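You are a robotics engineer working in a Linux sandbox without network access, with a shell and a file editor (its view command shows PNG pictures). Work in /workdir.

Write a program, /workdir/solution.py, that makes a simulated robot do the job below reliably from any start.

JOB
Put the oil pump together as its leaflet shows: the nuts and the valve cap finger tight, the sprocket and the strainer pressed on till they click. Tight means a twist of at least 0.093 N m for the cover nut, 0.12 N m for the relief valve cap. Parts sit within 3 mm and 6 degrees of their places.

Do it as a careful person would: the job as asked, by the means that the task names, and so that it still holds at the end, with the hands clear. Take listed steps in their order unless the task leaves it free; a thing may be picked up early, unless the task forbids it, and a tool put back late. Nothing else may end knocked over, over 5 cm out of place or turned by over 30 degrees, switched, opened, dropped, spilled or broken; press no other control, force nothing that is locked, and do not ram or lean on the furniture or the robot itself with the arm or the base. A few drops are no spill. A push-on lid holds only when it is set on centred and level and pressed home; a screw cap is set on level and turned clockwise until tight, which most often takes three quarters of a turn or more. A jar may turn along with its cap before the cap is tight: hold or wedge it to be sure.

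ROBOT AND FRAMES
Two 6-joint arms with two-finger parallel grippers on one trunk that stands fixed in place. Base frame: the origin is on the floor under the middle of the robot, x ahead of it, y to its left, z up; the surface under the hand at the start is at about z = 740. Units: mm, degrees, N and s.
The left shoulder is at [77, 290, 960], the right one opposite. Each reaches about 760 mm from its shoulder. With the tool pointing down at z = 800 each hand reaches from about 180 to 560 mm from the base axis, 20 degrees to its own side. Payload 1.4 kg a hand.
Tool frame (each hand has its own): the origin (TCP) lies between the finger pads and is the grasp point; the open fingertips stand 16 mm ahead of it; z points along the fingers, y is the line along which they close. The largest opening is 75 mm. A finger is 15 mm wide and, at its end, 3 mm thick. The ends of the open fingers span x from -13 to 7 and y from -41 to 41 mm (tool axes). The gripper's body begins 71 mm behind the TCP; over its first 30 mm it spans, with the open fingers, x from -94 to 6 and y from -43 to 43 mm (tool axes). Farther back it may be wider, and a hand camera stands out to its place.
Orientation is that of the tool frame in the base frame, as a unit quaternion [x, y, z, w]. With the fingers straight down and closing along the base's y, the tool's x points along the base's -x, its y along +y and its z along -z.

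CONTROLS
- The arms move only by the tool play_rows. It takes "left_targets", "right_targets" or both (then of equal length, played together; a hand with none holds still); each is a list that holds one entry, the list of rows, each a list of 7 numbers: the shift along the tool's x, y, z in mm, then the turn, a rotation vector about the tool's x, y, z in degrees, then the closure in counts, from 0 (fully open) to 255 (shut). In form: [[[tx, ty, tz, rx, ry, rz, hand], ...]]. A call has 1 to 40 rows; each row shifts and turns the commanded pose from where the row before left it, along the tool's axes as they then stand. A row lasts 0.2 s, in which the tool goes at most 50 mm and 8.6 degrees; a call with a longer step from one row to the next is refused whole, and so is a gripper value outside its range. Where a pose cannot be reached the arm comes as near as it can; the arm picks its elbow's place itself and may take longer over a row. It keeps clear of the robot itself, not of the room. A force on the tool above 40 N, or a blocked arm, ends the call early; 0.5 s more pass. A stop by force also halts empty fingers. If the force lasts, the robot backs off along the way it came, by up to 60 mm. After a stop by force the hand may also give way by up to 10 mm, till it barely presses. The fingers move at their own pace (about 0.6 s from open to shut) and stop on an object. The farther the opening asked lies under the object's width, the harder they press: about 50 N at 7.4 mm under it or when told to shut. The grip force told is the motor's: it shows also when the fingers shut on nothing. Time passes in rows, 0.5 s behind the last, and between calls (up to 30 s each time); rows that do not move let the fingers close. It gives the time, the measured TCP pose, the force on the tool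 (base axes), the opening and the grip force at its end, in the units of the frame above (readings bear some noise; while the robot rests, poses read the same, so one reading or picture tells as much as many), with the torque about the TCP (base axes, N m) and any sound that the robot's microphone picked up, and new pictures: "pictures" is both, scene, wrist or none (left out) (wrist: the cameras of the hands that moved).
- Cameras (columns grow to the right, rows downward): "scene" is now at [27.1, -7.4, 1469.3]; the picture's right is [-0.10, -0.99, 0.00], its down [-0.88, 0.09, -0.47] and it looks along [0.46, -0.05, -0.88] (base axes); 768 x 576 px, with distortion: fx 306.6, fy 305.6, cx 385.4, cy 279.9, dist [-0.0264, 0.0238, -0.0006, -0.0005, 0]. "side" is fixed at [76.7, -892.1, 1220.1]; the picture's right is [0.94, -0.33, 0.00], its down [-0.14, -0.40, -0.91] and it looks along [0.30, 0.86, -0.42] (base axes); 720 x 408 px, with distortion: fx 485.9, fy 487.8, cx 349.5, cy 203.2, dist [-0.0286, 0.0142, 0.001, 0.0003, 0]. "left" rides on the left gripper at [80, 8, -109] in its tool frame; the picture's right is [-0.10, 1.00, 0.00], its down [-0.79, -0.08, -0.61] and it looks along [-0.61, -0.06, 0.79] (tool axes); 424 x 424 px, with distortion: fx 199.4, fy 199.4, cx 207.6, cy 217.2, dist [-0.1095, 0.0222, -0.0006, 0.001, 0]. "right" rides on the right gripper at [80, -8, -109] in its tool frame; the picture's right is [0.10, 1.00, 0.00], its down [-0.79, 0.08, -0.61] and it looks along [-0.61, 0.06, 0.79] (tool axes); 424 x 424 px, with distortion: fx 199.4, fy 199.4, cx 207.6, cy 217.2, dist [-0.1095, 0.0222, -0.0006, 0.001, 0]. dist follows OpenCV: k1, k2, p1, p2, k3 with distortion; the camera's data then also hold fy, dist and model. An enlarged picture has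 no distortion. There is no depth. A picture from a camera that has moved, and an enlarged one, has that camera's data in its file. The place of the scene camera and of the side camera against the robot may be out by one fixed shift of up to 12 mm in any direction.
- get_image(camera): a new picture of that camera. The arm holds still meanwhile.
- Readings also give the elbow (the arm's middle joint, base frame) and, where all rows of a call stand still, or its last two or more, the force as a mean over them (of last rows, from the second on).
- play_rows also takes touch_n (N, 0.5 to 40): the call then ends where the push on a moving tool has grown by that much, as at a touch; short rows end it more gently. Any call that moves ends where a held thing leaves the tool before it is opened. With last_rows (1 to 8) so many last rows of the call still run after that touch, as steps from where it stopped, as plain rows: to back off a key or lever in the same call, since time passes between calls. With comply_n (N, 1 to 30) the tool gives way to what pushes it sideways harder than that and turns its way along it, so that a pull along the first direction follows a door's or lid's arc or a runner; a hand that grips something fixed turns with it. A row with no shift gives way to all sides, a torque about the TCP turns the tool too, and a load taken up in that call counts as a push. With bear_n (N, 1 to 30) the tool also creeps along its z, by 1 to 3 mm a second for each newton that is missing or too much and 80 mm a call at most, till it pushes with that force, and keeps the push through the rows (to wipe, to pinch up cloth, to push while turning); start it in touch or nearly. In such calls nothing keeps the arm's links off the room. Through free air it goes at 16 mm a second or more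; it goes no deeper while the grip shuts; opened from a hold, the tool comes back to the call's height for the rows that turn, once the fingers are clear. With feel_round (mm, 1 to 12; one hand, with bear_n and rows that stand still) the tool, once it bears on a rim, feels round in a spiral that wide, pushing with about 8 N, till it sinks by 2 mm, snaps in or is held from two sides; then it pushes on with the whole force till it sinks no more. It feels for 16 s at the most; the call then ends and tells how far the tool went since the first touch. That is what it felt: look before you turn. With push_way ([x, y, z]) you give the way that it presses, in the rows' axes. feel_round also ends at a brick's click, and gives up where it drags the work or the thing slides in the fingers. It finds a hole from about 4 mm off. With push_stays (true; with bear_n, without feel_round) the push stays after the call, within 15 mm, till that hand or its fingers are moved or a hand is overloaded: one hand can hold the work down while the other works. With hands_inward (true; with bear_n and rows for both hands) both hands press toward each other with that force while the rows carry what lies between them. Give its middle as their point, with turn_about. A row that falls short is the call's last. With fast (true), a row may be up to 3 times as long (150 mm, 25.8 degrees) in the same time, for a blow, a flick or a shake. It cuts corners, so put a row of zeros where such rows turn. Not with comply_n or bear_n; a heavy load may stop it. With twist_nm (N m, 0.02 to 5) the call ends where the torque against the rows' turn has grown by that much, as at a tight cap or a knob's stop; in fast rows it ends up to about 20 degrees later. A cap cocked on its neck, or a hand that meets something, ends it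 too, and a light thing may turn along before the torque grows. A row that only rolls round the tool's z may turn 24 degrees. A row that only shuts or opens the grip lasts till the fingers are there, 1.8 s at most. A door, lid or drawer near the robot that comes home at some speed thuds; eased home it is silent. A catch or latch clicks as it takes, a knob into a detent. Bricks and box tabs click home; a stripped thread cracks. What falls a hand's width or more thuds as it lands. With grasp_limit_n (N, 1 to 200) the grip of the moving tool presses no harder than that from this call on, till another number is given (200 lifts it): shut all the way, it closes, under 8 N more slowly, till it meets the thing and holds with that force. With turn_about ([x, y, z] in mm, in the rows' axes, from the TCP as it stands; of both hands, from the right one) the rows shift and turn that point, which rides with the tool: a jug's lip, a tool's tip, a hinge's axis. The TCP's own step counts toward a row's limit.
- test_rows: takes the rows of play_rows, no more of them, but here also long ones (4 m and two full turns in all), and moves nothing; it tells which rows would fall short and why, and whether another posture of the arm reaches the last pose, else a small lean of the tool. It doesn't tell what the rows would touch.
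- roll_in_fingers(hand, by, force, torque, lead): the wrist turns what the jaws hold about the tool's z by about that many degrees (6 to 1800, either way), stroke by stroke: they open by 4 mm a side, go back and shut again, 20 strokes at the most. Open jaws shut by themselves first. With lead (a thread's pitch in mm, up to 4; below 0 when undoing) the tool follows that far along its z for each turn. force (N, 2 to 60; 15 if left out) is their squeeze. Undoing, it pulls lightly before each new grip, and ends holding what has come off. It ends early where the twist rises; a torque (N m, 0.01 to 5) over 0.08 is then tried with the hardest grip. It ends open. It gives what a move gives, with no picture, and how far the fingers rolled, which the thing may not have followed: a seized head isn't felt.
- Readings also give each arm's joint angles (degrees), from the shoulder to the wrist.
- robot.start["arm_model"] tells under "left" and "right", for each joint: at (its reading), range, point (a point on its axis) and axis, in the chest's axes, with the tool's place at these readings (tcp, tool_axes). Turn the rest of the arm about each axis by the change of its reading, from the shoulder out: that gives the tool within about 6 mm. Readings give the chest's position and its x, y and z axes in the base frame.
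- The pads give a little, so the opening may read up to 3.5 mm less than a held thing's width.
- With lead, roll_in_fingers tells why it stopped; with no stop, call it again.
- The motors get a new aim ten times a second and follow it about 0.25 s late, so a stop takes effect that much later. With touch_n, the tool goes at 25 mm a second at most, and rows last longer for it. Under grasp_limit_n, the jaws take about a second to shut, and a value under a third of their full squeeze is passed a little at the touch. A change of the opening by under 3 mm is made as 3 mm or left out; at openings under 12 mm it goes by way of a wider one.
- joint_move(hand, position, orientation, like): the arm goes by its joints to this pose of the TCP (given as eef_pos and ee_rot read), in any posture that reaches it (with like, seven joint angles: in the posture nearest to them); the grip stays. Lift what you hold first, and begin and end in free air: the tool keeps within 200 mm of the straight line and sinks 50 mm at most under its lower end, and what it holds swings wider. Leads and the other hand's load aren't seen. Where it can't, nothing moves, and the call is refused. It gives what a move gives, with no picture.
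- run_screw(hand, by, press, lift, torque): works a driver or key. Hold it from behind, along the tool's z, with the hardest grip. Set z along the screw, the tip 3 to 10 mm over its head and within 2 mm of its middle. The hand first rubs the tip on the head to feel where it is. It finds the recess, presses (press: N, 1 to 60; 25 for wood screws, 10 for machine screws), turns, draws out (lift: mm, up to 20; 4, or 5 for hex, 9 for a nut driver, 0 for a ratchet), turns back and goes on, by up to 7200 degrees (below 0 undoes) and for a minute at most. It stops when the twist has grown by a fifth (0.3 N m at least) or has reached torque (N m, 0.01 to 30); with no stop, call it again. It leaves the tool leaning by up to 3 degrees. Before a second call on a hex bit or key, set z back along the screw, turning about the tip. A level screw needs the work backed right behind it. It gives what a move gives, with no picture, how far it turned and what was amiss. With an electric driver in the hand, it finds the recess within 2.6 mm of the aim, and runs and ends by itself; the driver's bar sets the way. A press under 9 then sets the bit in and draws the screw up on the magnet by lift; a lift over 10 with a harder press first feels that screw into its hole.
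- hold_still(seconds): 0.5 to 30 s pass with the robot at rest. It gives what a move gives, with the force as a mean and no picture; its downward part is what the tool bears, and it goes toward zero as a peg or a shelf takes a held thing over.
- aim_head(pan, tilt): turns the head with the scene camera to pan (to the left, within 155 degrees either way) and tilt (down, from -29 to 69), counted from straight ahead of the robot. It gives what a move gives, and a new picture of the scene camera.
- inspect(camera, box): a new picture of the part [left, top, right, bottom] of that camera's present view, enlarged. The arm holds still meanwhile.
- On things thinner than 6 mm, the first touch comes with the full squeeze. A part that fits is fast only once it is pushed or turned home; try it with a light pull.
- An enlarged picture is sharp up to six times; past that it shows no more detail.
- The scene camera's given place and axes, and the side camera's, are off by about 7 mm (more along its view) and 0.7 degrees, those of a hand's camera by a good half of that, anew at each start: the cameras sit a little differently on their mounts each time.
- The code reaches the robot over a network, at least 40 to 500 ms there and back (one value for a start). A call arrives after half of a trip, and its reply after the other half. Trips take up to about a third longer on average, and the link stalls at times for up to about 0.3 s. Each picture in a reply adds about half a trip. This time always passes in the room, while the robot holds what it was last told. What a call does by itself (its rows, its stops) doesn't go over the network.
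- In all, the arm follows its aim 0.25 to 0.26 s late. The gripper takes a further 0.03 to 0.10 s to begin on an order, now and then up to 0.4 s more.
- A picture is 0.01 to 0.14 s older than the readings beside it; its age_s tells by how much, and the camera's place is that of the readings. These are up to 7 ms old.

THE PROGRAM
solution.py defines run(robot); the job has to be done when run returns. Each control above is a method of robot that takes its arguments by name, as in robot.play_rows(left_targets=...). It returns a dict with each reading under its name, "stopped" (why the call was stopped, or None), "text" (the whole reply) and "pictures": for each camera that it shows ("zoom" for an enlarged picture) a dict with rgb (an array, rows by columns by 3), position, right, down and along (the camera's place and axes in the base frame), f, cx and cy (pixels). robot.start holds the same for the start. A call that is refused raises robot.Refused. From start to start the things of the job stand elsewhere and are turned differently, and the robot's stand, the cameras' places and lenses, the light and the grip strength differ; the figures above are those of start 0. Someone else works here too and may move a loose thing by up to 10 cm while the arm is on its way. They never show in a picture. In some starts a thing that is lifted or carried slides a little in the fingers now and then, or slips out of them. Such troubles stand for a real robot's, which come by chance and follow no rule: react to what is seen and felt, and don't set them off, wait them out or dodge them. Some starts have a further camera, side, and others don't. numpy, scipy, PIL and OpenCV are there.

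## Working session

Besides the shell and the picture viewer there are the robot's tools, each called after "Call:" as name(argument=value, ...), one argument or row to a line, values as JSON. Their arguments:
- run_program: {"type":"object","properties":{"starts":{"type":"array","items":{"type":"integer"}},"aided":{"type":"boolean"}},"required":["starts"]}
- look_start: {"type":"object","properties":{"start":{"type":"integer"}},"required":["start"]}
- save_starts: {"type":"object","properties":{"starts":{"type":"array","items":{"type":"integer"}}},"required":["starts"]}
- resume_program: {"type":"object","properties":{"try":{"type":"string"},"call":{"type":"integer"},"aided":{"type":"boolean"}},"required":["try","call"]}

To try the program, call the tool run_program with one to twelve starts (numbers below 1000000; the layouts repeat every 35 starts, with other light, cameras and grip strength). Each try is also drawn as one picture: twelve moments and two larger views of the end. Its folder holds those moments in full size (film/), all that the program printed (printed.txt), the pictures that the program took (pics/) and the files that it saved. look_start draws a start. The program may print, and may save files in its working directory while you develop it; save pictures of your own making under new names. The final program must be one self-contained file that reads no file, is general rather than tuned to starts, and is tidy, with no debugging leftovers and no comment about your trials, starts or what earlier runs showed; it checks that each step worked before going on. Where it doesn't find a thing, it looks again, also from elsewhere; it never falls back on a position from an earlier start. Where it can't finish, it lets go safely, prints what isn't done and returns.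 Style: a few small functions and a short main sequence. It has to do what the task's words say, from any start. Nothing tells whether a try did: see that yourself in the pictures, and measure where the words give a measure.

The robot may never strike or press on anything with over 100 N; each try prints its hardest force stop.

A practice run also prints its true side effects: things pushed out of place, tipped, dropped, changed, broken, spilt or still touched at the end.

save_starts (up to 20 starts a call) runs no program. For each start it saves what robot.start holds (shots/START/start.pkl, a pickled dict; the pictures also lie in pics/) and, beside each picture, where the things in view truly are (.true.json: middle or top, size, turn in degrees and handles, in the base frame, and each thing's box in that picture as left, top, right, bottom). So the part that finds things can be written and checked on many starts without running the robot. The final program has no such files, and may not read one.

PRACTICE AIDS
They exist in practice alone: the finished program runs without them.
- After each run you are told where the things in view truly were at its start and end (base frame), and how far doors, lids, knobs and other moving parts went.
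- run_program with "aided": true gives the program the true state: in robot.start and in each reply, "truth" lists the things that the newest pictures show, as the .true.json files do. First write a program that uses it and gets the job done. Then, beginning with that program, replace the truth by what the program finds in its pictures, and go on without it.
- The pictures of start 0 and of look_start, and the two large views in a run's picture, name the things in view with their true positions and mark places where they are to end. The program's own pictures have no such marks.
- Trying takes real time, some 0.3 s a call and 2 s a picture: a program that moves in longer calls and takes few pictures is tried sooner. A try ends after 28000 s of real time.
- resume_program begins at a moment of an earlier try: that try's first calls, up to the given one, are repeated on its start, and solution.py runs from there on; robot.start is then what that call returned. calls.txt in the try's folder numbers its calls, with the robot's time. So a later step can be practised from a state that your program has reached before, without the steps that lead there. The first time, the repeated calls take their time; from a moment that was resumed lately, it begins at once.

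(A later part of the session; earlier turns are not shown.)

```bash
cd /workdir; cat src/50_plan.py
```

```text
# ---------------------------------------------------------------- planning

PITCHES = np.array([0, 8, -8, 16, -16, 24, -24, 31, -31, 37, -37, 43, -42, -46, -52, -58])
ROLLS = np.array([0, 15, -15, 30, -30, 40, -40, 50, -50])
GAP = 5
HOVER = 30


class Relief:
    """The heights of the table and of the things on it, on a millimetre grid."""
    CORNER, SIZE = np.array([-200, -1000]), np.array([1250, 1900])

    def __init__(self, things):
        corners = [apply(thing.pose, prism.corners) for thing in things for prism in thing.kind.shape.prisms]
        self.fine = np.full(self.SIZE[::-1], TABLE_Z, np.float32)
        for points in sorted(corners, key=lambda points: points[:, 2].max()):
            hull = cv2.convexHull(np.round(points[:, :2] - self.CORNER).astype(np.int32))
            cv2.fillConvexPoly(self.fine, hull, points[:, 2].max())
        self.near, self.coarse = (cv2.dilate(self.fine, np.ones((n, n), np.uint8)) for n in (7, 23))

    def above(self, heights, frames, points):
        """For each frame, how far the lowest of its points stays above the heights."""
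        x, y, z = np.moveaxis(frames[..., :3, :3] @ points.T + frames[..., :3, 3:], -2, 0)
        i, j = (np.clip(v - c + 0.5, 0, n - 1).astype(int) for v, c, n in zip((x, y), self.CORNER, self.SIZE))
        return (z - heights[j, i]).min(-1)

    def headroom(self, tools, carried):
        """How far the hand, and points that ride with it, stay above everything, low things unseen included."""
        return self.above(np.maximum(self.coarse, TABLE_Z + 30), tools, np.vstack([PALM, carried]))


def grasps(thing, grip):
    """Tool frames, in the thing's frame, that hold it at a grip: a row for each turn about its axis."""
    (x, low, width), axis = grip, thing.pose[:3, 2]
    if abs(axis[2]) > 0.99:
        flats = thing.kind.flats or 15
        turns = np.add.outer(np.arange(0, 360, flats), (0, -15, 15) if flats == 60 else (0,)).ravel()
        headings = np.array([yaw_of(thing.pose)])
    else:
        turns, headings = ROLLS, np.degrees(np.arctan2(axis[1], axis[0])) + np.array([0, 180])
    held = (frame(turn=thing.pose[:3, :3].T) @ spin(2, headings[:, None]) @ spin(1, 180 + PITCHES)).reshape(-1, 4, 4)
    tips = np.array([(7, 0, 15), (7, 0, 6), (-4.5, 0, 15), (-15.5, 0, 2)])
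    held[:, :3, 3] = (0, 0, low) - held[:, :3, :3] @ PINCH
    held[:, 2, 3] -= (held[:, 2, :3] @ (tips - PINCH).T).min(1)
    lowest = ((thing.pose @ held)[:, 2] @ np.c_[tips, np.ones(len(tips))].T).min(1)
    held[:, :3, 3] += np.maximum(TABLE_Z + 2 - lowest, 0)[:, None] * thing.pose[2, :3]
    return frame((x, 0, 0)) @ spin(2, turns[:, None]) @ held[~fouls(thing.kind, held, width)]


def fouls(kind, held, width):
    """In which grasps the fingers would meet a wider part of the thing before they reach its grip."""
    x, y, z = np.moveaxis(held[:, :3, :3] @ finger_points(round(width)).T + held[:, :3, 3:], 1, 0)
    met = np.zeros(x.shape, bool)
    for prism in kind.shape.prisms:
        radius = prism.outline[:, 1].max()
        met |= (radius > width / 2 + GAP) & (np.hypot(x, y) < radius + 1) & (z > prism.z0 - 1.5) & (z < prism.z1 + 1.5)
    return met.any(1)


def backed(tool, height):
    """The tool, drawn back from between its jaws till it is that much higher."""
    way = UP - tool[2, 1] * tool[:3, 1]
    return frame(height * way / way[2]) @ tool


def askew(kind, grasp):
    """By how many degrees the jaws stand off the thing's flats in these grasps."""
    closing = np.degrees(np.arctan2(grasp[..., 1, 1], grasp[..., 0, 1]))
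    return wrap(closing - 90, kind.flats) if kind.flats else 0 * closing


def effort(arm, tools, width, relief, rise=HOVER):
    """How awkward it is to lower the hand to each of these poses; infinite where it cannot be done."""
    q = np.array([arm.solve(tools), arm.solve(raised(tools, rise))])
    room = leeway(q).min(0)
    cost, fit = np.full(room.shape, np.inf), room > 1.5
    tools, points = tools[fit], finger_points(round(min(width + 2 * GAP, OPEN)))
    palm = relief.above(relief.coarse, tools, PALM)
    free = (relief.above(relief.fine, tools, points) > 0.5) & (relief.above(relief.near, tools, PALM) > 2) & (palm > -12)
    tight = 4 * (relief.above(relief.near, tools, points) < 0.5) + np.maximum(20 - palm, 0) ** 2 / 18
    lean = np.degrees(np.arccos(np.clip(-tools[:, 2, 2], -1, 1)))
    posture = 16 / room[fit] + (np.maximum(55 - q[:, fit, 2].min(0), 0) / 8) ** 2 + (lean / 22) ** 2
    blind = relief.above(relief.fine, tools, SIGHT) < 0
    cost[fit] = np.where(free, posture + tight + 5 * blind + 12 * abs(tools[:, 2, 1]), np.inf)
    return cost


@dataclass
class Transfer:
    """An arm takes a thing by a grip, at the grasp (tool frame in the thing's), and brings it to the goal."""
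    cost: float
    arm: Arm = None
    thing: Thing = None
    grip: tuple = None
    grasp: np.ndarray = None
    goal: np.ndarray = None


def cost_of(transfer):
    return transfer.cost


def transfers(bench, thing, goals, relief, grips, keyed=False, rise=HOVER, turns=(0,)):
    """For each goal, the easiest way to bring the thing there in one go and to give it the turns.
    Unless the goals are keyed, the thing may arrive turned anyhow about its axis."""
    best = [Transfer(np.inf)] * len(goals)
    for arm, grip in product(bench.arms, grips):
        held = grasps(thing, grip)
        taking = effort(arm, thing.pose @ held, grip[2], relief) + abs(askew(thing.kind, held)) / 4
        taking += 3 * (grip != thing.kind.grip) + bench.whim * RANDOM.random(taking.shape[1])
        fit = np.isfinite(taking) & (keyed | (taking == taking.min(0)))
        if fit.any():
            held, taking = held[fit], taking[fit]
            spins = spin(2, (not keyed) * -np.degrees(np.arctan2(held[:, 1, 2], held[:, 0, 2])))
            tools = goals[:, None, None] @ spin(2, turns)[:, None] @ spins @ held
            costs = taking + effort(arm, tools, grip[2], relief, rise).max(1)
            best = [min(known, Transfer(row[k], arm, thing, grip, held[k], goal @ spins[k]), key=cost_of)
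                    for known, row, k, goal in zip(best, costs, costs.argmin(1), goals)]
    return best


def free_spots(table, relief, radius):
    """A few empty places well within the table's outline, near the robot and far from the things."""
    room = cv2.distanceTransform((relief.fine == TABLE_Z).astype(np.uint8), cv2.DIST_L2, 3)
    spots = [np.array(p) for p in product(range(230, 600, 10), range(-500, 500, 10))
             if cv2.pointPolygonTest(table, p, True) > radius + 50]
    spots = [(min(room[tuple((p - relief.CORNER)[::-1])] - radius, 60) - norm(p - (330, 0)) / 8, p) for p in spots
             if room[tuple((p - relief.CORNER)[::-1])] > radius + 12]
    chosen = []
    for _, p in sorted(spots, key=lambda spot: -spot[0]):
        if all(norm(p - other) > 90 for other in chosen):
            chosen.append(p)
    return chosen[:5]


def shifts(bench, thing):
    """The ways to put a thing down on a free spot, no more tilted than it is, the easiest first."""
    kind, relief, found = thing.kind, bench.relief(thing), []
    spots = free_spots(bench.table, relief, kind.shape.size / 2)
    for spot, tilt in product(spots, [tilt for tilt in kind.tilts if tilt < tilt_of(thing.pose) + 10]):
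        stance = kind.stances(tilt)[0]
        stance = frame((*-apply(stance, kind.shape.middle)[:2], 0)) @ stance
        poses = frame((*spot, TABLE_Z)) @ spin(2, np.arange(0, 360, 24)) @ stance
        ways = transfers(bench, thing, poses, relief, (kind.grip, *kind.spare * (tilt > 0)))
        found += [min(ways, key=cost_of)] if tilt % 180 == 0 and kind.period < 360 else ways
    return sorted((way for way in found if way.cost < np.inf), key=cost_of)


def plan(bench, thing, goals, *needs):
    """The first transfer on the thing's easiest way to a goal, and whether it ends there.
    Where two transfers will not do, it rights the thing as far as it can, or clears its neighbour away."""
    relief, grips = bench.relief(thing), [thing.kind.grip]
    best = direct = min(transfers(bench, thing, goals, relief, grips, *needs), key=cost_of)
    for first in shifts(bench, thing) if direct.cost > 14 else []:
        if first.cost + 9 < best.cost:
            then = min(transfers(bench, Thing(thing.kind, first.goal), goals, relief, grips, *needs), key=cost_of)
            first.cost += 8 + min(then.cost, 200 + tilt_of(first.goal))
            best = min(best, first, key=cost_of)
    for other in bench.besides(thing) if best.cost == np.inf else []:
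        if other.kind.grip and not other.fitted and other.gap(thing) < 25:
            best = min([best, *shifts(bench, other)], key=cost_of)
    if best.cost == np.inf:
        raise Trouble(f"no way was found to bring the {thing.kind.name} to its place")
    return best, best is direct


def travel(arm, q, relief, load=()):
    """Moves an arm to joint angles, no higher over the things than it needs.  load: points of what it holds."""
    ends = np.array([arm.q, arm.reachable(q)])
    carried = np.vstack([finger_points(round(arm.width)), np.reshape(load, (-1, 3))])
    places, rooms = arm.tool(ends)[:, None, :3, 3], relief.headroom(arm.tool(ends), carried)[:, None]
    ways = []
    for lift, out in sorted(product((0, 3, 6, 10, 14, 19, 25, 32, 40), (0, 10, 22)), key=sum):
        high = np.clip(ends + (0, -lift, -out, 0.7 * (lift + out), 0, 0), LOWEST, HIGHEST)
        across = np.linspace(*high, 80)
        tools = arm.tool(across)
        needed = np.minimum((rooms - 2 + norm(tools[:, :3, 3] - places, axis=2) / 2).min(0), 25)
        ways.append((min((relief.headroom(tools, carried) - needed).min(), camera_room(across).min()), high))
        if ways[-1][0] >= 0:
            break
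    way = eased([arm.q, *max(ways, key=lambda way: way[0])[1], q])
    drift = twist(inv(forward(arm.q)) @ arm.aim)
    fading = np.linspace(1, 0, len(way) + 1)[1:]
    arm.play([T @ frame(u * drift[:3], u * drift[3:]) for T, u in zip(way, fading)], rest=2)
    if arm.stopped or abs(arm.q - q).max() > 5:
        raise Trouble(f"the {arm.name} arm did not arrive: {arm.stopped or 'it was held up'}")
```

```bash
cd /workdir; sed -n 1,420p src/70_skills.py
```

```text
# ---------------------------------------------------------------- the bench

PARTS = (DRIVE, IDLER, COVER, NUT, NUT, NUT, PLUNGER, SPRING, CAP, SPROCKET, STRAINER)


class Bench:
    """The arms and what is known of the table and the things on it."""

    def __init__(self, robot):
        self.robot, self.arms = robot, [Arm(robot, "left"), Arm(robot, "right")]
        self.body, self.things, self.fixtures, self.table = None, [], [PLATFORM], None
        self.correction = np.eye(4)  # of the scene camera's given frame
        self.whim = 0  # how much chance has a say in the choice of grasps and viewpoints

    @property
    def fitted(self):
        return [thing for thing in self.things if thing.fitted]

    def besides(self, thing):
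        return [other for other in self.things if other is not thing]

    def relief(self, without=None):
        return Relief(self.fixtures + self.besides(without))

    def screens(self, thing):
        """The solids that may hide some of a thing."""
        return [PLATFORM.solid] + [other.solid for other in self.besides(thing) if other.gap(thing) < 90]

    def park(self, *arms):
        for arm in arms:
            if abs(arm.q - arm.parking).max() > 3:
                travel(arm, arm.parking, self.relief())

    def move(self, arm, q):
        """Takes an arm to joint angles, once the other is out of its way."""
        self.park(*(other for other in self.arms if other is not arm))
        carried = apply(arm.load.held, arm.load.kind.shape.points[::7]) if arm.load else ()
        travel(arm, q, self.relief(arm.load), carried)

    def hover(self, arm, tool, height):
        """Brings the tool over a pose, as near to that height above it as the arm reaches."""
        q = arm.solve(np.array([backed(tool, h) for h in np.linspace(height, height / 4, 10)]))
        if not (leeway(q) > 0).any():
            raise Trouble(f"the {arm.name} arm cannot reach that far")
        self.move(arm, q[np.argmax(leeway(q) > 0)])

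    def overlook(self, points, distance, screens=(), slant=0):
        """Brings a hand's camera above some points, slant mm aside, to where the screens hide few of them.
        Returns its arm."""
        relief, middle, offers = self.relief(), points.mean(0), []
        for arm in self.arms:
            postures, eyes = viewpoints(arm, middle, relief, (distance, distance + 150), 15)
            costs = abs(norm(eyes[:, :2], axis=1) - slant) + eyes[:, 2] / 3 + norm(postures - arm.q, axis=1) / 8
            order = np.argsort(costs)
            offers += [(costs[k] + 500 * blocked(screens, points, middle + eyes[k]).mean(), arm, postures[k])
                       for k in (*order[:3], *order[3:600:15])]
        if not offers:
            raise Trouble("no hand's camera can be brought to see that place")
        _, arm, q = min(offers, key=lambda offer: offer[0] + 20 * self.whim * RANDOM.random())
        self.move(arm, q)
        if arm.closure:
            arm.open_to(OPEN)
        return arm


def place_body(bench, view, area):
    """Finds the body.  At first sight it also sets the scene camera right, for it stands level on the table."""
    pose = find_body(view, area, bench.body and bench.body.pose)
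    level = frame((*pose[:2, 3], TABLE_Z), (0, 0, yaw_of(pose)))
    if bench.body is None:
        bench.body, bench.correction = Thing(BODY, level), level @ inv(pose)
        view.camera = bench.correction @ view.camera
    elif norm(twist(inv(bench.body.pose) @ level) * (1, 1, 1, 2, 2, 2)) > 3:
        shift = level @ inv(bench.body.pose)
        for thing in bench.body, *bench.fitted:
            thing.pose = shift @ thing.pose
        for arm in bench.arms:
            arm.calibrated = False


def survey(bench):
    """Finds the body and everything around it with the scene camera, with the arms turned aside."""
    bench.park(*bench.arms)
    for arm in bench.arms:
        arm.play(eased([arm.q, arm.parking * (2, 1, 1, 1, 1, 1)]))
    view = overview(bench.robot)
    bench.park(*bench.arms)
    view.camera = bench.correction @ view.camera
    outline, area = find_table(view)
    area &= ~view.covered([PLATFORM.solid], 15)
    leaflets = find_leaflet(view, area)
    area &= ~view.covered([thing.solid for thing in leaflets])
    place_body(bench, view, area)
    bench.table = np.float32(view.on_level(outline, TABLE_Z)[:, :2])
    bench.fixtures = [PLATFORM, find_car(bench.table), *leaflets]
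    known = [bench.body, *bench.fitted, *find_boards(view, area)]
    view.screens = [thing.solid for thing in (PLATFORM, *known)]
    wanted = list(PARTS)
    for thing in bench.fitted:
        wanted.remove(thing.kind)
    bench.things = known + find_parts(view, wanted, known, area)


def past_fingers(view, arm):
    return ~view.covered([(fingers(arm.width), arm.pose)], 8)


def examine(bench, thing):
    """Looks closely at how a part rests, and at what stands next to it.  Returns whether it is there."""
    kind, others = thing.kind, bench.besides(thing)
    for slant in 0, 90:
        arm = bench.overlook(thing.points[::20], 170 + kind.shape.size / 2, bench.screens(thing), slant)
        view = arm.look(thing.middle, kind.shape.size + 80, bench.screens(thing))
        mask = past_fingers(view, arm) & unexplained(view, kind.colour, others)
        score, pose = recognise(view, kind, view.pixels(thing.middle), 20, others, mask, 0.2)
        if score > 0.7:
            break
    else:
        return False
    thing.pose = pose
    for other in others:
        if other is not bench.body and not other.fitted and norm(other.middle - thing.middle) < 200:
            view.screens[1:] = bench.screens(other)
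            score, pose = view.locate(other.kind.shape, [other.pose], 6, (3, 3, 0.01, 0.01, 0.01, 1), keep=1)
            other.pose = pose if score > 0.4 else other.pose
    return True


def hideouts(bench):
    """Where to look for a part: behind and at the known things first, then all over the table."""
    big = [thing.middle[:2] for thing in bench.things if thing.kind.grip is None]
    leaning = [thing.middle[:2] for thing in bench.things if thing.kind.propped and tilt_of(thing.pose) > 10]
    grid = [np.array(p) for p in product(range(70, 800, 160), range(-800, 801, 160))
            if cv2.pointPolygonTest(bench.table, p, True) > -60]
    return [np.array([*p, TABLE_Z]) for p in [p + 50 * unit(p) for p in big] + leaning + sorted(grid, key=norm)]


def search(bench, kind):
    """Looks for a part with the hands' cameras."""
    for point in hideouts(bench):
        with suppress(Trouble):
            arm = bench.overlook(point[None], 220)
            view = arm.look(point, 280, [thing.solid for thing in bench.things + bench.fixtures])
            for thing in find_parts(view, [kind], bench.things, past_fingers(view, arm)):
                bench.things.append(thing)
                if examine(bench, thing):
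                    return thing
                bench.things.remove(thing)
    raise Trouble(f"the {kind.name} is not found")


# ---------------------------------------------------------------- handling

def end_on(view, T, shape):
    """Whether a long shape is seen along its axis, which hides how it leans."""
    return shape.size > 60 and abs(unit(view.eye - apply(T, shape.middle)) @ T[:3, 2]) > 0.955


def spot(bench, arm, thing):
    """Corrects a resting thing's pose to where the hand's camera sees it from here."""
    shape = thing.kind.shape
    view = arm.look(thing.middle, shape.size + 20, bench.screens(thing))
    upright = abs(thing.pose[2, 2]) > 0.998
    fixed = not upright and end_on(view, thing.pose, shape)
    lean = 0.2 if upright or fixed else 3
    slack, shown = (15, 15, 1, lean, lean, 0.2 if fixed else 15), view.shows(shape, thing.pose)
    score, pose = view.locate(shape, thing.kind.variants(thing.pose), 10 if shown > 0.6 else 4, slack)
    if score > 0.28 and shown > 0.3:
        thing.pose = pose
    elif shown > 0.6:
        raise Trouble(f"the {thing.kind.name} is not where it was")


def regard(bench, arm):
    """Looks at the thing in the hand and corrects how it is held."""
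    thing = arm.load
    shape, thing.pose = thing.kind.shape, arm.pose @ thing.held
    view = arm.look(thing.middle, shape.size + 16, bench.screens(thing))
    lean = 0.1 if end_on(view, thing.pose, shape) else 3
    slack, axes = (3, 1, 1, min(lean, 1), lean, lean), arm.pose[:3, :3]
    score, pose = view.locate(shape, view.depths(thing.pose, 4, 3), 6, slack, axes, level=False)
    if score < 0.45:
        slid = [turned_about(T, apply(arm.pose, PINCH), angle * axes[:, 1])
                for T in view.depths(thing.pose, 8, 5) for angle in (0, -7, 7, -15, 15)]
        second = view.locate(shape, slid, 12, slack, axes, level=False)
        score, pose = second if second[0] > score + 0.05 else (score, pose)
    clear = view.shows(shape, thing.pose) > 0.45
    if arm.width < 4 or clear and score < 0.24:
        raise Trouble(f"the {thing.kind.name} is not seen in the hand")
    if clear:
        thing.pose, thing.held = pose, inv(arm.pose) @ pose


def nearest_grasp(thing, grip, tool):
    """The tool's pose, of all that hold a thing at a grip, which comes nearest to a given one."""
    tools = thing.pose @ grasps(thing, grip).reshape(-1, 4, 4)
    return tools[np.argmax((tools[:, :3, :3] * tool[:3, :3]).sum((1, 2)))]


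def clasp(arm, thing, grip):
    """Shuts the jaws on a thing, which centres it and lays it flat against the pads."""
    x, z, width = grip
    arm.open_to(0, grasp_limit_n=thing.kind.squeeze)
    if abs(arm.width - width) > 5:
        raise Trouble(f"the fingers missed the {thing.kind.name}")
    held = inv(arm.pose) @ thing.pose
    point, axis = apply(held, (x, 0, z)), held[:3, 2]
    held = frame((0, -point[1], 0)) @ turned_about(held, point, np.degrees(np.cross(axis, unit(axis * (1, 0, 1)))))
    arm.load, thing.held = thing, held @ spin(2, askew(thing.kind, inv(held)))


def release(arm):
    """Lets go of the held thing where it is."""
    arm.load.pose, arm.load = arm.pose @ arm.load.held, None
    arm.ease()
    arm.open_to(arm.width + 2 * GAP + 1)


def close_in(arm, tool, heights):
    """Lowers the open jaws to a grasp."""
    arm.approach([backed(tool, height) for height in heights])
    for _ in range(4):
        miss = apply(arm.pose, PINCH) - apply(tool, PINCH)
        if norm(miss) < 2.2 or arm.stopped:
            break
        arm.slide(frame(0.35 * miss) @ tool)
    if norm(apply(arm.pose, PINCH) - apply(tool, PINCH)) > 5:
        raise Trouble(f"something is in the way of the {arm.name} hand")


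def take(bench, transfer):
    """Picks a thing up and lifts it clear of what is around it."""
    arm, thing, tool = transfer.arm, transfer.thing, transfer.thing.pose @ transfer.grasp
    arm.open_to(transfer.grip[2] + 2 * GAP)
    bench.hover(arm, tool, HOVER)
    spot(bench, arm, thing)
    close_in(arm, nearest_grasp(thing, transfer.grip, tool), (18, 8, 0))
    clasp(arm, thing, transfer.grip)
    thing.origin, relief = thing.pose, bench.relief(thing)
    arm.rise(HOVER - min(relief.above(relief.fine, thing.pose, thing.kind.shape.points), 0))
    regard(bench, arm)


def feed(arm, goal, mouth=np.inf):
    """Lowers the held thing to a pose, or till it rests on something.  Above the height
    mouth it is steered over that pose.  Returns by how much it misses the pose."""
    held, rests = arm.load.held, 0
    for _ in range(24):
        pose = arm.pose @ held
        miss, steered, resting = (pose - goal)[:3, 3], pose[2, 3] > mouth - 3, arm.lag > 7
        rests += resting
        if arm.stopped or rests > 4 or (miss[2] < 1 or resting) and not (steered and norm(miss[:2]) > 0.7):
            break
        step = 0 if resting else np.clip(miss[2], 0, 6 if steered else 10)
        arm.slide(raised(raised(goal, miss[2]) if steered else pose, -step) @ inv(held), 3, held[:3, 3])
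    return (arm.pose @ held - goal)[:3, 3]


def set_down(bench, arm, goal):
    """Puts the held thing down at a pose."""
    tool = goal @ inv(arm.load.held)
    bench.hover(arm, tool, HOVER)
    arm.approach([raised(tool, 15), raised(tool, 7)])
    feed(arm, raised(goal, -8), -np.inf)
    thing = arm.load
    release(arm)
    arm.slide(backed(arm.pose, HOVER))
    thing.pose = goal


# ---------------------------------------------------------------- assembling

TWIST = 0.2


@dataclass(eq=False)
class Place:
    """Where on the body a part goes.  The heights are those of the part's foot: where it first comes
    near anything, where it goes in, as far as the hand takes it, and home.  It fits every period degrees
    from yaw (0: anyhow).  It is screwed home if it has a thread's lead, and pressed home if it clicks."""
    kind: Kind
    x: float
    y: float
    clear: float
    mouth: float
    release: float
    home: float
    period: float = 0
    yaw: float = 0
    lead: float = 0
    clicks: bool = False
    part: Thing = None
    fast: bool = False

    def at(self, z, yaw=0):
        return frame((self.x, self.y, z), (0, 0, self.yaw + yaw))


def fetch(bench, thing, place):
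    """Picks a part up, by way of a better spot if need be, and holds it over its place.  Returns the arm."""
    goals = np.array([bench.body.pose @ place.at(place.release, yaw) for yaw in np.arange(0, 360, place.period or 10)])
    rise = max(place.clear, DECK_Z) + 20 - place.release
    for _ in range(5):
        if not examine(bench, thing):
            raise Trouble(f"the {thing.kind.name} is not where it was")
        transfer, final = plan(bench, thing, goals, place.period > 0, rise, (0, -40, -80) if place.lead else (0,))
        take(bench, transfer)
        arm, held = transfer.arm, transfer.thing.held
        goal = matched(transfer.goal, transfer.goal @ transfer.grasp @ held, place.period * final)
        if final:
            bench.hover(arm, goal @ inv(held), rise)
            return arm
        set_down(bench, arm, goal)
    raise Trouble(f"the {thing.kind.name} could not be brought to its place")


def sight_body(bench, arm, place):
    """The body's pose as the hand's camera sees it from here."""
    screens = [other.solid for other in bench.things if other.fitted or other is arm.load]
    view = arm.look(apply(bench.body.pose, (0.8 * place.x, place.y, DECK_Z)), 190, screens)
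    score, pose = view.locate(BODY.shape, [bench.body.pose], 6, (2, 2, 2, 0.2, 0.2, 0.2), level=False)
    if view.shows(BODY.shape, bench.body.pose) < 0.08:
        return bench.body.pose
    if score < 0.3:
        raise Trouble("the pump body is not seen")
    return pose


def aim(bench, arm, place):
    """The pose, as the hand's camera sees it from here, in which the held part stands on the body's level 0."""
    regard(bench, arm)
    return matched(sight_body(bench, arm, place) @ place.at(0), arm.load.pose, place.period)


def start_thread(bench, arm):
    """Gives the held part its first turn, while it rests on its thread."""
    axis, angles = (arm.pose @ arm.load.held)[:3, 3], np.arange(10, 181, 10)
    tools = np.array([turned_about(arm.pose, axis, (0, 0, -angle)) for angle in angles])
    relief = bench.relief(arm.load)
    free = np.cumprod((leeway(arm.solve(tools)) > 2) & (relief.above(relief.coarse, tools, PALM) > 0)).astype(bool)
    if free.any():
        arm.swing(axis, -angles[free][-1], 2, twist_nm=TWIST)


def insert(bench, arm, place):
    """Lets the held part down into its place as far as it goes with a light push."""
    thing, relief = arm.load, bench.relief(arm.load)
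    for _ in range(4):
        for heights in (14, 9), (4,):
            base = aim(bench, arm, place)
            arm.approach([raised(base, place.clear + height) @ inv(thing.held) for height in heights], thing.held[:3, 3])
        lowest = 2 - relief.above(relief.fine, base @ inv(thing.held), finger_points(round(arm.width + 2)))
        depth = max(place.release, lowest)
        over = 6 * (lowest < place.release - 2 and (place.home == place.release or place.lead > 0))
        goal = raised(base, depth - over)
        miss = feed(arm, goal, base[2, 3] + place.mouth)
        status(bench, arm, f'fed {miss} over {over}')
        for radius in 3, 5:
            if miss[2] - over > 2.5:
                arm.wiggle(radius, radius * 1.5 * (place.period > 0))
                miss = feed(arm, goal)
                status(bench, arm, f'wiggled {miss}')
        down = miss[2] - over <= 2.5 and depth < place.mouth and norm(miss[:2]) < (1.5 if place.lead else 8)
        if down and place.lead:
            start_thread(bench, arm)
            miss = (arm.pose @ thing.held - goal)[:3, 3]
            status(bench, arm, f'started {miss}')
            down = miss[2] - over <= 3 and norm(miss[:2]) < 4
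        if down:
            return
        arm.ease()
        arm.slide(matched(raised(base, place.clear + 20), arm.pose @ thing.held, place.period) @ inv(thing.held))
        if place.lead:
            arm.swing(base[:3, 3], wrap(yaw_of(thing.pose) - yaw_of(arm.pose @ thing.held) - 90) + 90)
    raise Trouble(f"the {thing.kind.name} does not go into its place")


def press(arm, place):
    """Presses the held part straight down, ever harder.  Returns whether it clicked."""
    tool, arm.clicked, sunk = arm.pose, False, 0
    point = apply(arm.load.held, (0, 0, place.kind.grip[1]))
    for force in range(4, 33, 4):
        arm.push(raised(tool, -sunk), point, force)
        status(B[0], arm, f'push {force}')
        sunk = apply(tool, point)[2] - apply(arm.pose, point)[2]
        if arm.clicked or arm.stopped or sunk > place.release - place.home + 4 + 0.35 * force:
            break
    return arm.clicked


def put_in(bench, thing, place):
    """Brings a loose part to its place and leaves it there.  Returns the arm."""
    arm = fetch(bench, thing, place)
    try:
        insert(bench, arm, place)
        place.fast = place.clicks and tilt_of(arm.pose) > 148 and press(arm, place)
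        release(arm)
    finally:
        if arm.load is None or arm.width < 4:
            place.part, thing.fitted = thing, True
            thing.pose = matched(bench.body.pose @ place.at(place.home), thing.pose)
    arm.rise(HOVER)
    return arm


def settle(bench, arm, place):
    """Looks how the part sits in its place.  Returns how far it is above home, or None if it is not seen."""
    thing, body = place.part, sight_body(bench, arm, place)
    shape, yaw = thing.kind.shape, yaw_of(inv(body @ place.at(0)) @ thing.pose)
    top = max(place.release, min(place.mouth, place.home + 25)) + 2
    guesses = [T for z in np.arange(place.home, top, 3) for T in thing.kind.variants(body @ place.at(z, yaw), 3)]
    middle = apply(body @ place.at((place.home + top) / 2), shape.middle)
    view = arm.look(middle, shape.size + 10 + top - place.home, bench.screens(thing))
    score, pose = view.locate(shape, guesses, 1.5, (0.3, 0.3, 3, 1, 1, 8), level=False)
    if score < 0.38 or view.shows(shape, pose) < 0.15:
        return None
    thing.pose = bench.body.pose @ inv(body) @ pose
    return (inv(body) @ pose)[2, 3] - place.home
```

```bash
cd /workdir; sed -n 420,560p src/70_skills.py; cat src/90_main.py
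```

```text
    return (inv(body) @ pose)[2, 3] - place.home


def in_bore(bench, place):
    """Whether the part's colour shows down in the valve's bore."""
    mouth = bench.body.pose @ place.at(VALVE_Z)
    view = bench.overlook(mouth[None, :3, 3], 170).look(mouth[:3, 3], 150)
    bore = view.covered([([Prism(0, 0.1, disc(11))], mouth)])
    return view.colours[place.kind.colour][bore].mean() > 0.05


def seated(bench, arm, place):
    """How far the part is above home, seen by an arm that is there, or else from above.
    If it is not in its place after all, it counts as loose again."""
    thing = place.part
    if place.kind in (PLUNGER, SPRING):
        high = 0 if in_bore(bench, place) or in_bore(bench, place) else None
    else:
        high = arm and settle(bench, arm, place)
        for slant in 70, 110:
            if high is None:
                high = settle(bench, bench.overlook(thing.points[::20], 190, bench.screens(thing), slant), place)
    if high is None:
        place.part, place.fast, thing.fitted = None, False, False
        raise Trouble(f"the {thing.kind.name} is not seen in its place")
    return high


def station(bench, place, lengths):
    """The arm, and its grasp on the part at home, that suit best for turning the part to that
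    grasp through one of the lengths, in degrees.  Returns these three."""
    home, step = Thing(place.kind, bench.body.pose @ place.at(place.home)), 10
    tools = home.pose @ spin(2, np.arange(0, 360, step))[:, None] @ grasps(home, place.kind.grip)[0]
    relief, best = bench.relief(place.part), (np.inf,)
    for arm in bench.arms:
        efforts = effort(arm, tools, place.kind.grip[2], relief)
        for length in lengths:
            costs = np.max([np.roll(efforts, -k, 0) for k in range(length // step + 1)], 0) + 400 / max(length, 60)
            if costs.min() < best[0]:
                best = costs.min(), arm, tools[np.unravel_index(costs.argmin(), costs.shape)], length
    if best[0] == np.inf:
        raise Trouble(f"no way was found to reach the {place.kind.name} in its place")
    return best[1:]


def heading(tool):
    """The direction on the table, in degrees, along which the jaws close."""
    return np.degrees(np.arctan2(tool[1, 1], tool[0, 1]))


def tighten(bench, place, high):
    """Screws a part down, stroke by stroke, till it twice resists the twist at its seat."""
    arm, last, length = station(bench, place, (60, 120, 180))
    thing, axis, tight = place.part, (bench.body.pose @ place.at(0))[:3, 3], 0
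    opening = thing.kind.grip[2] + 2 * GAP + 2
    arm.open_to(opening)
    for stroke in range(int(2 * 360 * (place.mouth - place.home) / place.lead / length)):
        angle = (yaw_of(thing.pose) + 90 - heading(last) - 8) % 60 + 8 + (length - 60) * (not tight)
        start = raised(turned_about(last, axis, (0, 0, angle)), high)
        if stroke:
            arm.swing(axis, angle - (heading(arm.pose) - heading(last) + 60) % 360 + 60)
        else:
            bench.hover(arm, start, HOVER)
        close_in(arm, start, (0,) if stroke else (16, 6, 0))
        clasp(arm, thing, thing.kind.grip)
        before = heading(arm.pose)
        arm.swing(axis, -angle, 4 * (place.home + high > place.release - 1), twist_nm=TWIST)
        stopped, turned = arm.stopped, (before - heading(arm.pose) + 20) % 360 - 20
        status(bench, arm, f'stroke {turned:.0f} of {angle:.0f}')
        thing.pose, arm.load = turned_about(thing.pose, axis, (0, 0, heading(arm.pose) - 90 - yaw_of(thing.pose))), None
        arm.open_to(opening)
        seen = settle(bench, arm, place) if stopped or stroke % 2 else None
        high = high - place.lead * turned / 360 if seen is None else seen
        tight = tight + 1 if stopped and high < 1.5 else 0
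        if tight == 2:
            break
    arm.rise(HOVER)
    return tight == 2


def press_again(bench, place, high):
    """Takes a new hold of a part that has not clicked and presses it.  Returns whether it clicked."""
    arm, tool, _ = station(bench, place, (0,))
    arm.open_to(place.kind.grip[2] + 2 * GAP)
    bench.hover(arm, raised(tool, high), HOVER)
    close_in(arm, raised(tool, high), (16, 6, 0))
    clasp(arm, place.part, place.kind.grip)
    clicked = press(arm, place)
    release(arm)
    arm.rise(HOVER)
    return clicked


def choose(bench, place):
    """A loose part for a place: the nearest of its kind.  After trouble, only those seen from close by count."""
    if place.kind is IDLER:
        drive = next(thing for thing in bench.things if thing.kind is DRIVE)
        place.yaw = 22.5 - yaw_of(inv(bench.body.pose) @ drive.pose)
    loose = [thing for thing in bench.things if thing.kind is place.kind and not thing.fitted]
    if bench.whim:
        phantoms = [thing for thing in loose if not examine(bench, thing)]
        bench.things, loose = ([thing for thing in things if thing not in phantoms] for things in (bench.things, loose))
    return min(loose or [search(bench, place.kind)], key=lambda thing: norm(thing.middle - bench.body.middle))


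def mount(bench, place):
    """Puts a part in its place, unless one is there, and makes sure that it is home."""
    arm = None if place.part else put_in(bench, choose(bench, place), place)
    high = seated(bench, arm, place)
    if place.lead:
        place.fast = tighten(bench, place, high)
    elif place.clicks:
        place.fast = place.fast or press_again(bench, place, high)
    else:
        place.fast = high < 2.5
    if not place.fast:
        raise Trouble(f"the {place.kind.name} is not home")


def leaflet():
    """The places, in the order in which they are filled."""
    return [Place(DRIVE, DRIVE_X, 0, 41.3, FLOOR_Z, 16.2, 16.2),
            Place(IDLER, IDLER_X, 0, 51.3, 51.3, 40, FLOOR_Z, period=45),
            Place(COVER, 0, 0, 99.5, 66.5, 52, 52, period=360),
            *(Place(NUT, *stud, STUD_Z, STUD_Z, 67, 60.5, lead=1.25) for stud in STUDS),
            Place(PLUNGER, VALVE_X, 0, VALVE_Z, VALVE_Z, 62, 16),
            Place(SPRING, VALVE_X, 0, 71, 71, 58, 38),
            Place(CAP, VALVE_X, 0, VALVE_Z, VALVE_Z, 70.5, 66, lead=1.5),
            Place(SPROCKET, DRIVE_X, 0, 99.5, 99.5, 89, 83.3, clicks=True),
            Place(STRAINER, SOCKET_X, 0, SOCKET_Z, SOCKET_Z, 39, 32, clicks=True)]



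# ---------------------------------------------------------------- the job

def clear_hands(bench):
    """After trouble: ends any push, puts back what a hand carries, and lifts the hands clear."""
    for arm in bench.arms:
        if abs(arm.q - arm.parking).max() > 5 or arm.load:
            arm.ease()
            if arm.load and arm.width > 4 and not arm.load.fitted:
                with suppress(Trouble):
                    arm.rise(10)
                    set_down(bench, arm, arm.load.origin)
            arm.load = None
            arm.open_to(arm.width + 2 * GAP)
            with suppress(Trouble):
                arm.rise(HOVER)


def prepare(bench):
    """Looks the table over, and calibrates the arms that need it."""
    survey(bench)
    for arm in bench.arms:
        if not arm.calibrated:
            calibrate(arm, bench.body, bench.relief(), [thing.solid for thing in bench.fitted])
            bench.park(arm)


def fill(bench, place):
    """Fills a place.  After trouble it looks at everything anew and tries again.  Returns whether it worked."""
    for attempt in range(8):
        bench.whim = 2 * max(attempt - 1, 0)
        try:
            if attempt or bench.body is None:
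                prepare(bench)
            mount(bench, place)
            return True
        except (Trouble, bench.robot.Refused) as trouble:
            print(f"Attempt {attempt + 1} at the {place.kind.name}: {trouble}.")
            with suppress(Trouble, bench.robot.Refused):
                clear_hands(bench)
    return False


def run(robot):
    bench, places = Bench(robot), leaflet()
    for place in places:
        if not fill(bench, place):
            break
    with suppress(Trouble, robot.Refused):
        bench.park(*bench.arms)
    undone = [place.kind.name for place in places if not place.fast]
    print(f"Not done: {', '.join(undone)}." if undone else "The oil pump is assembled.")
```

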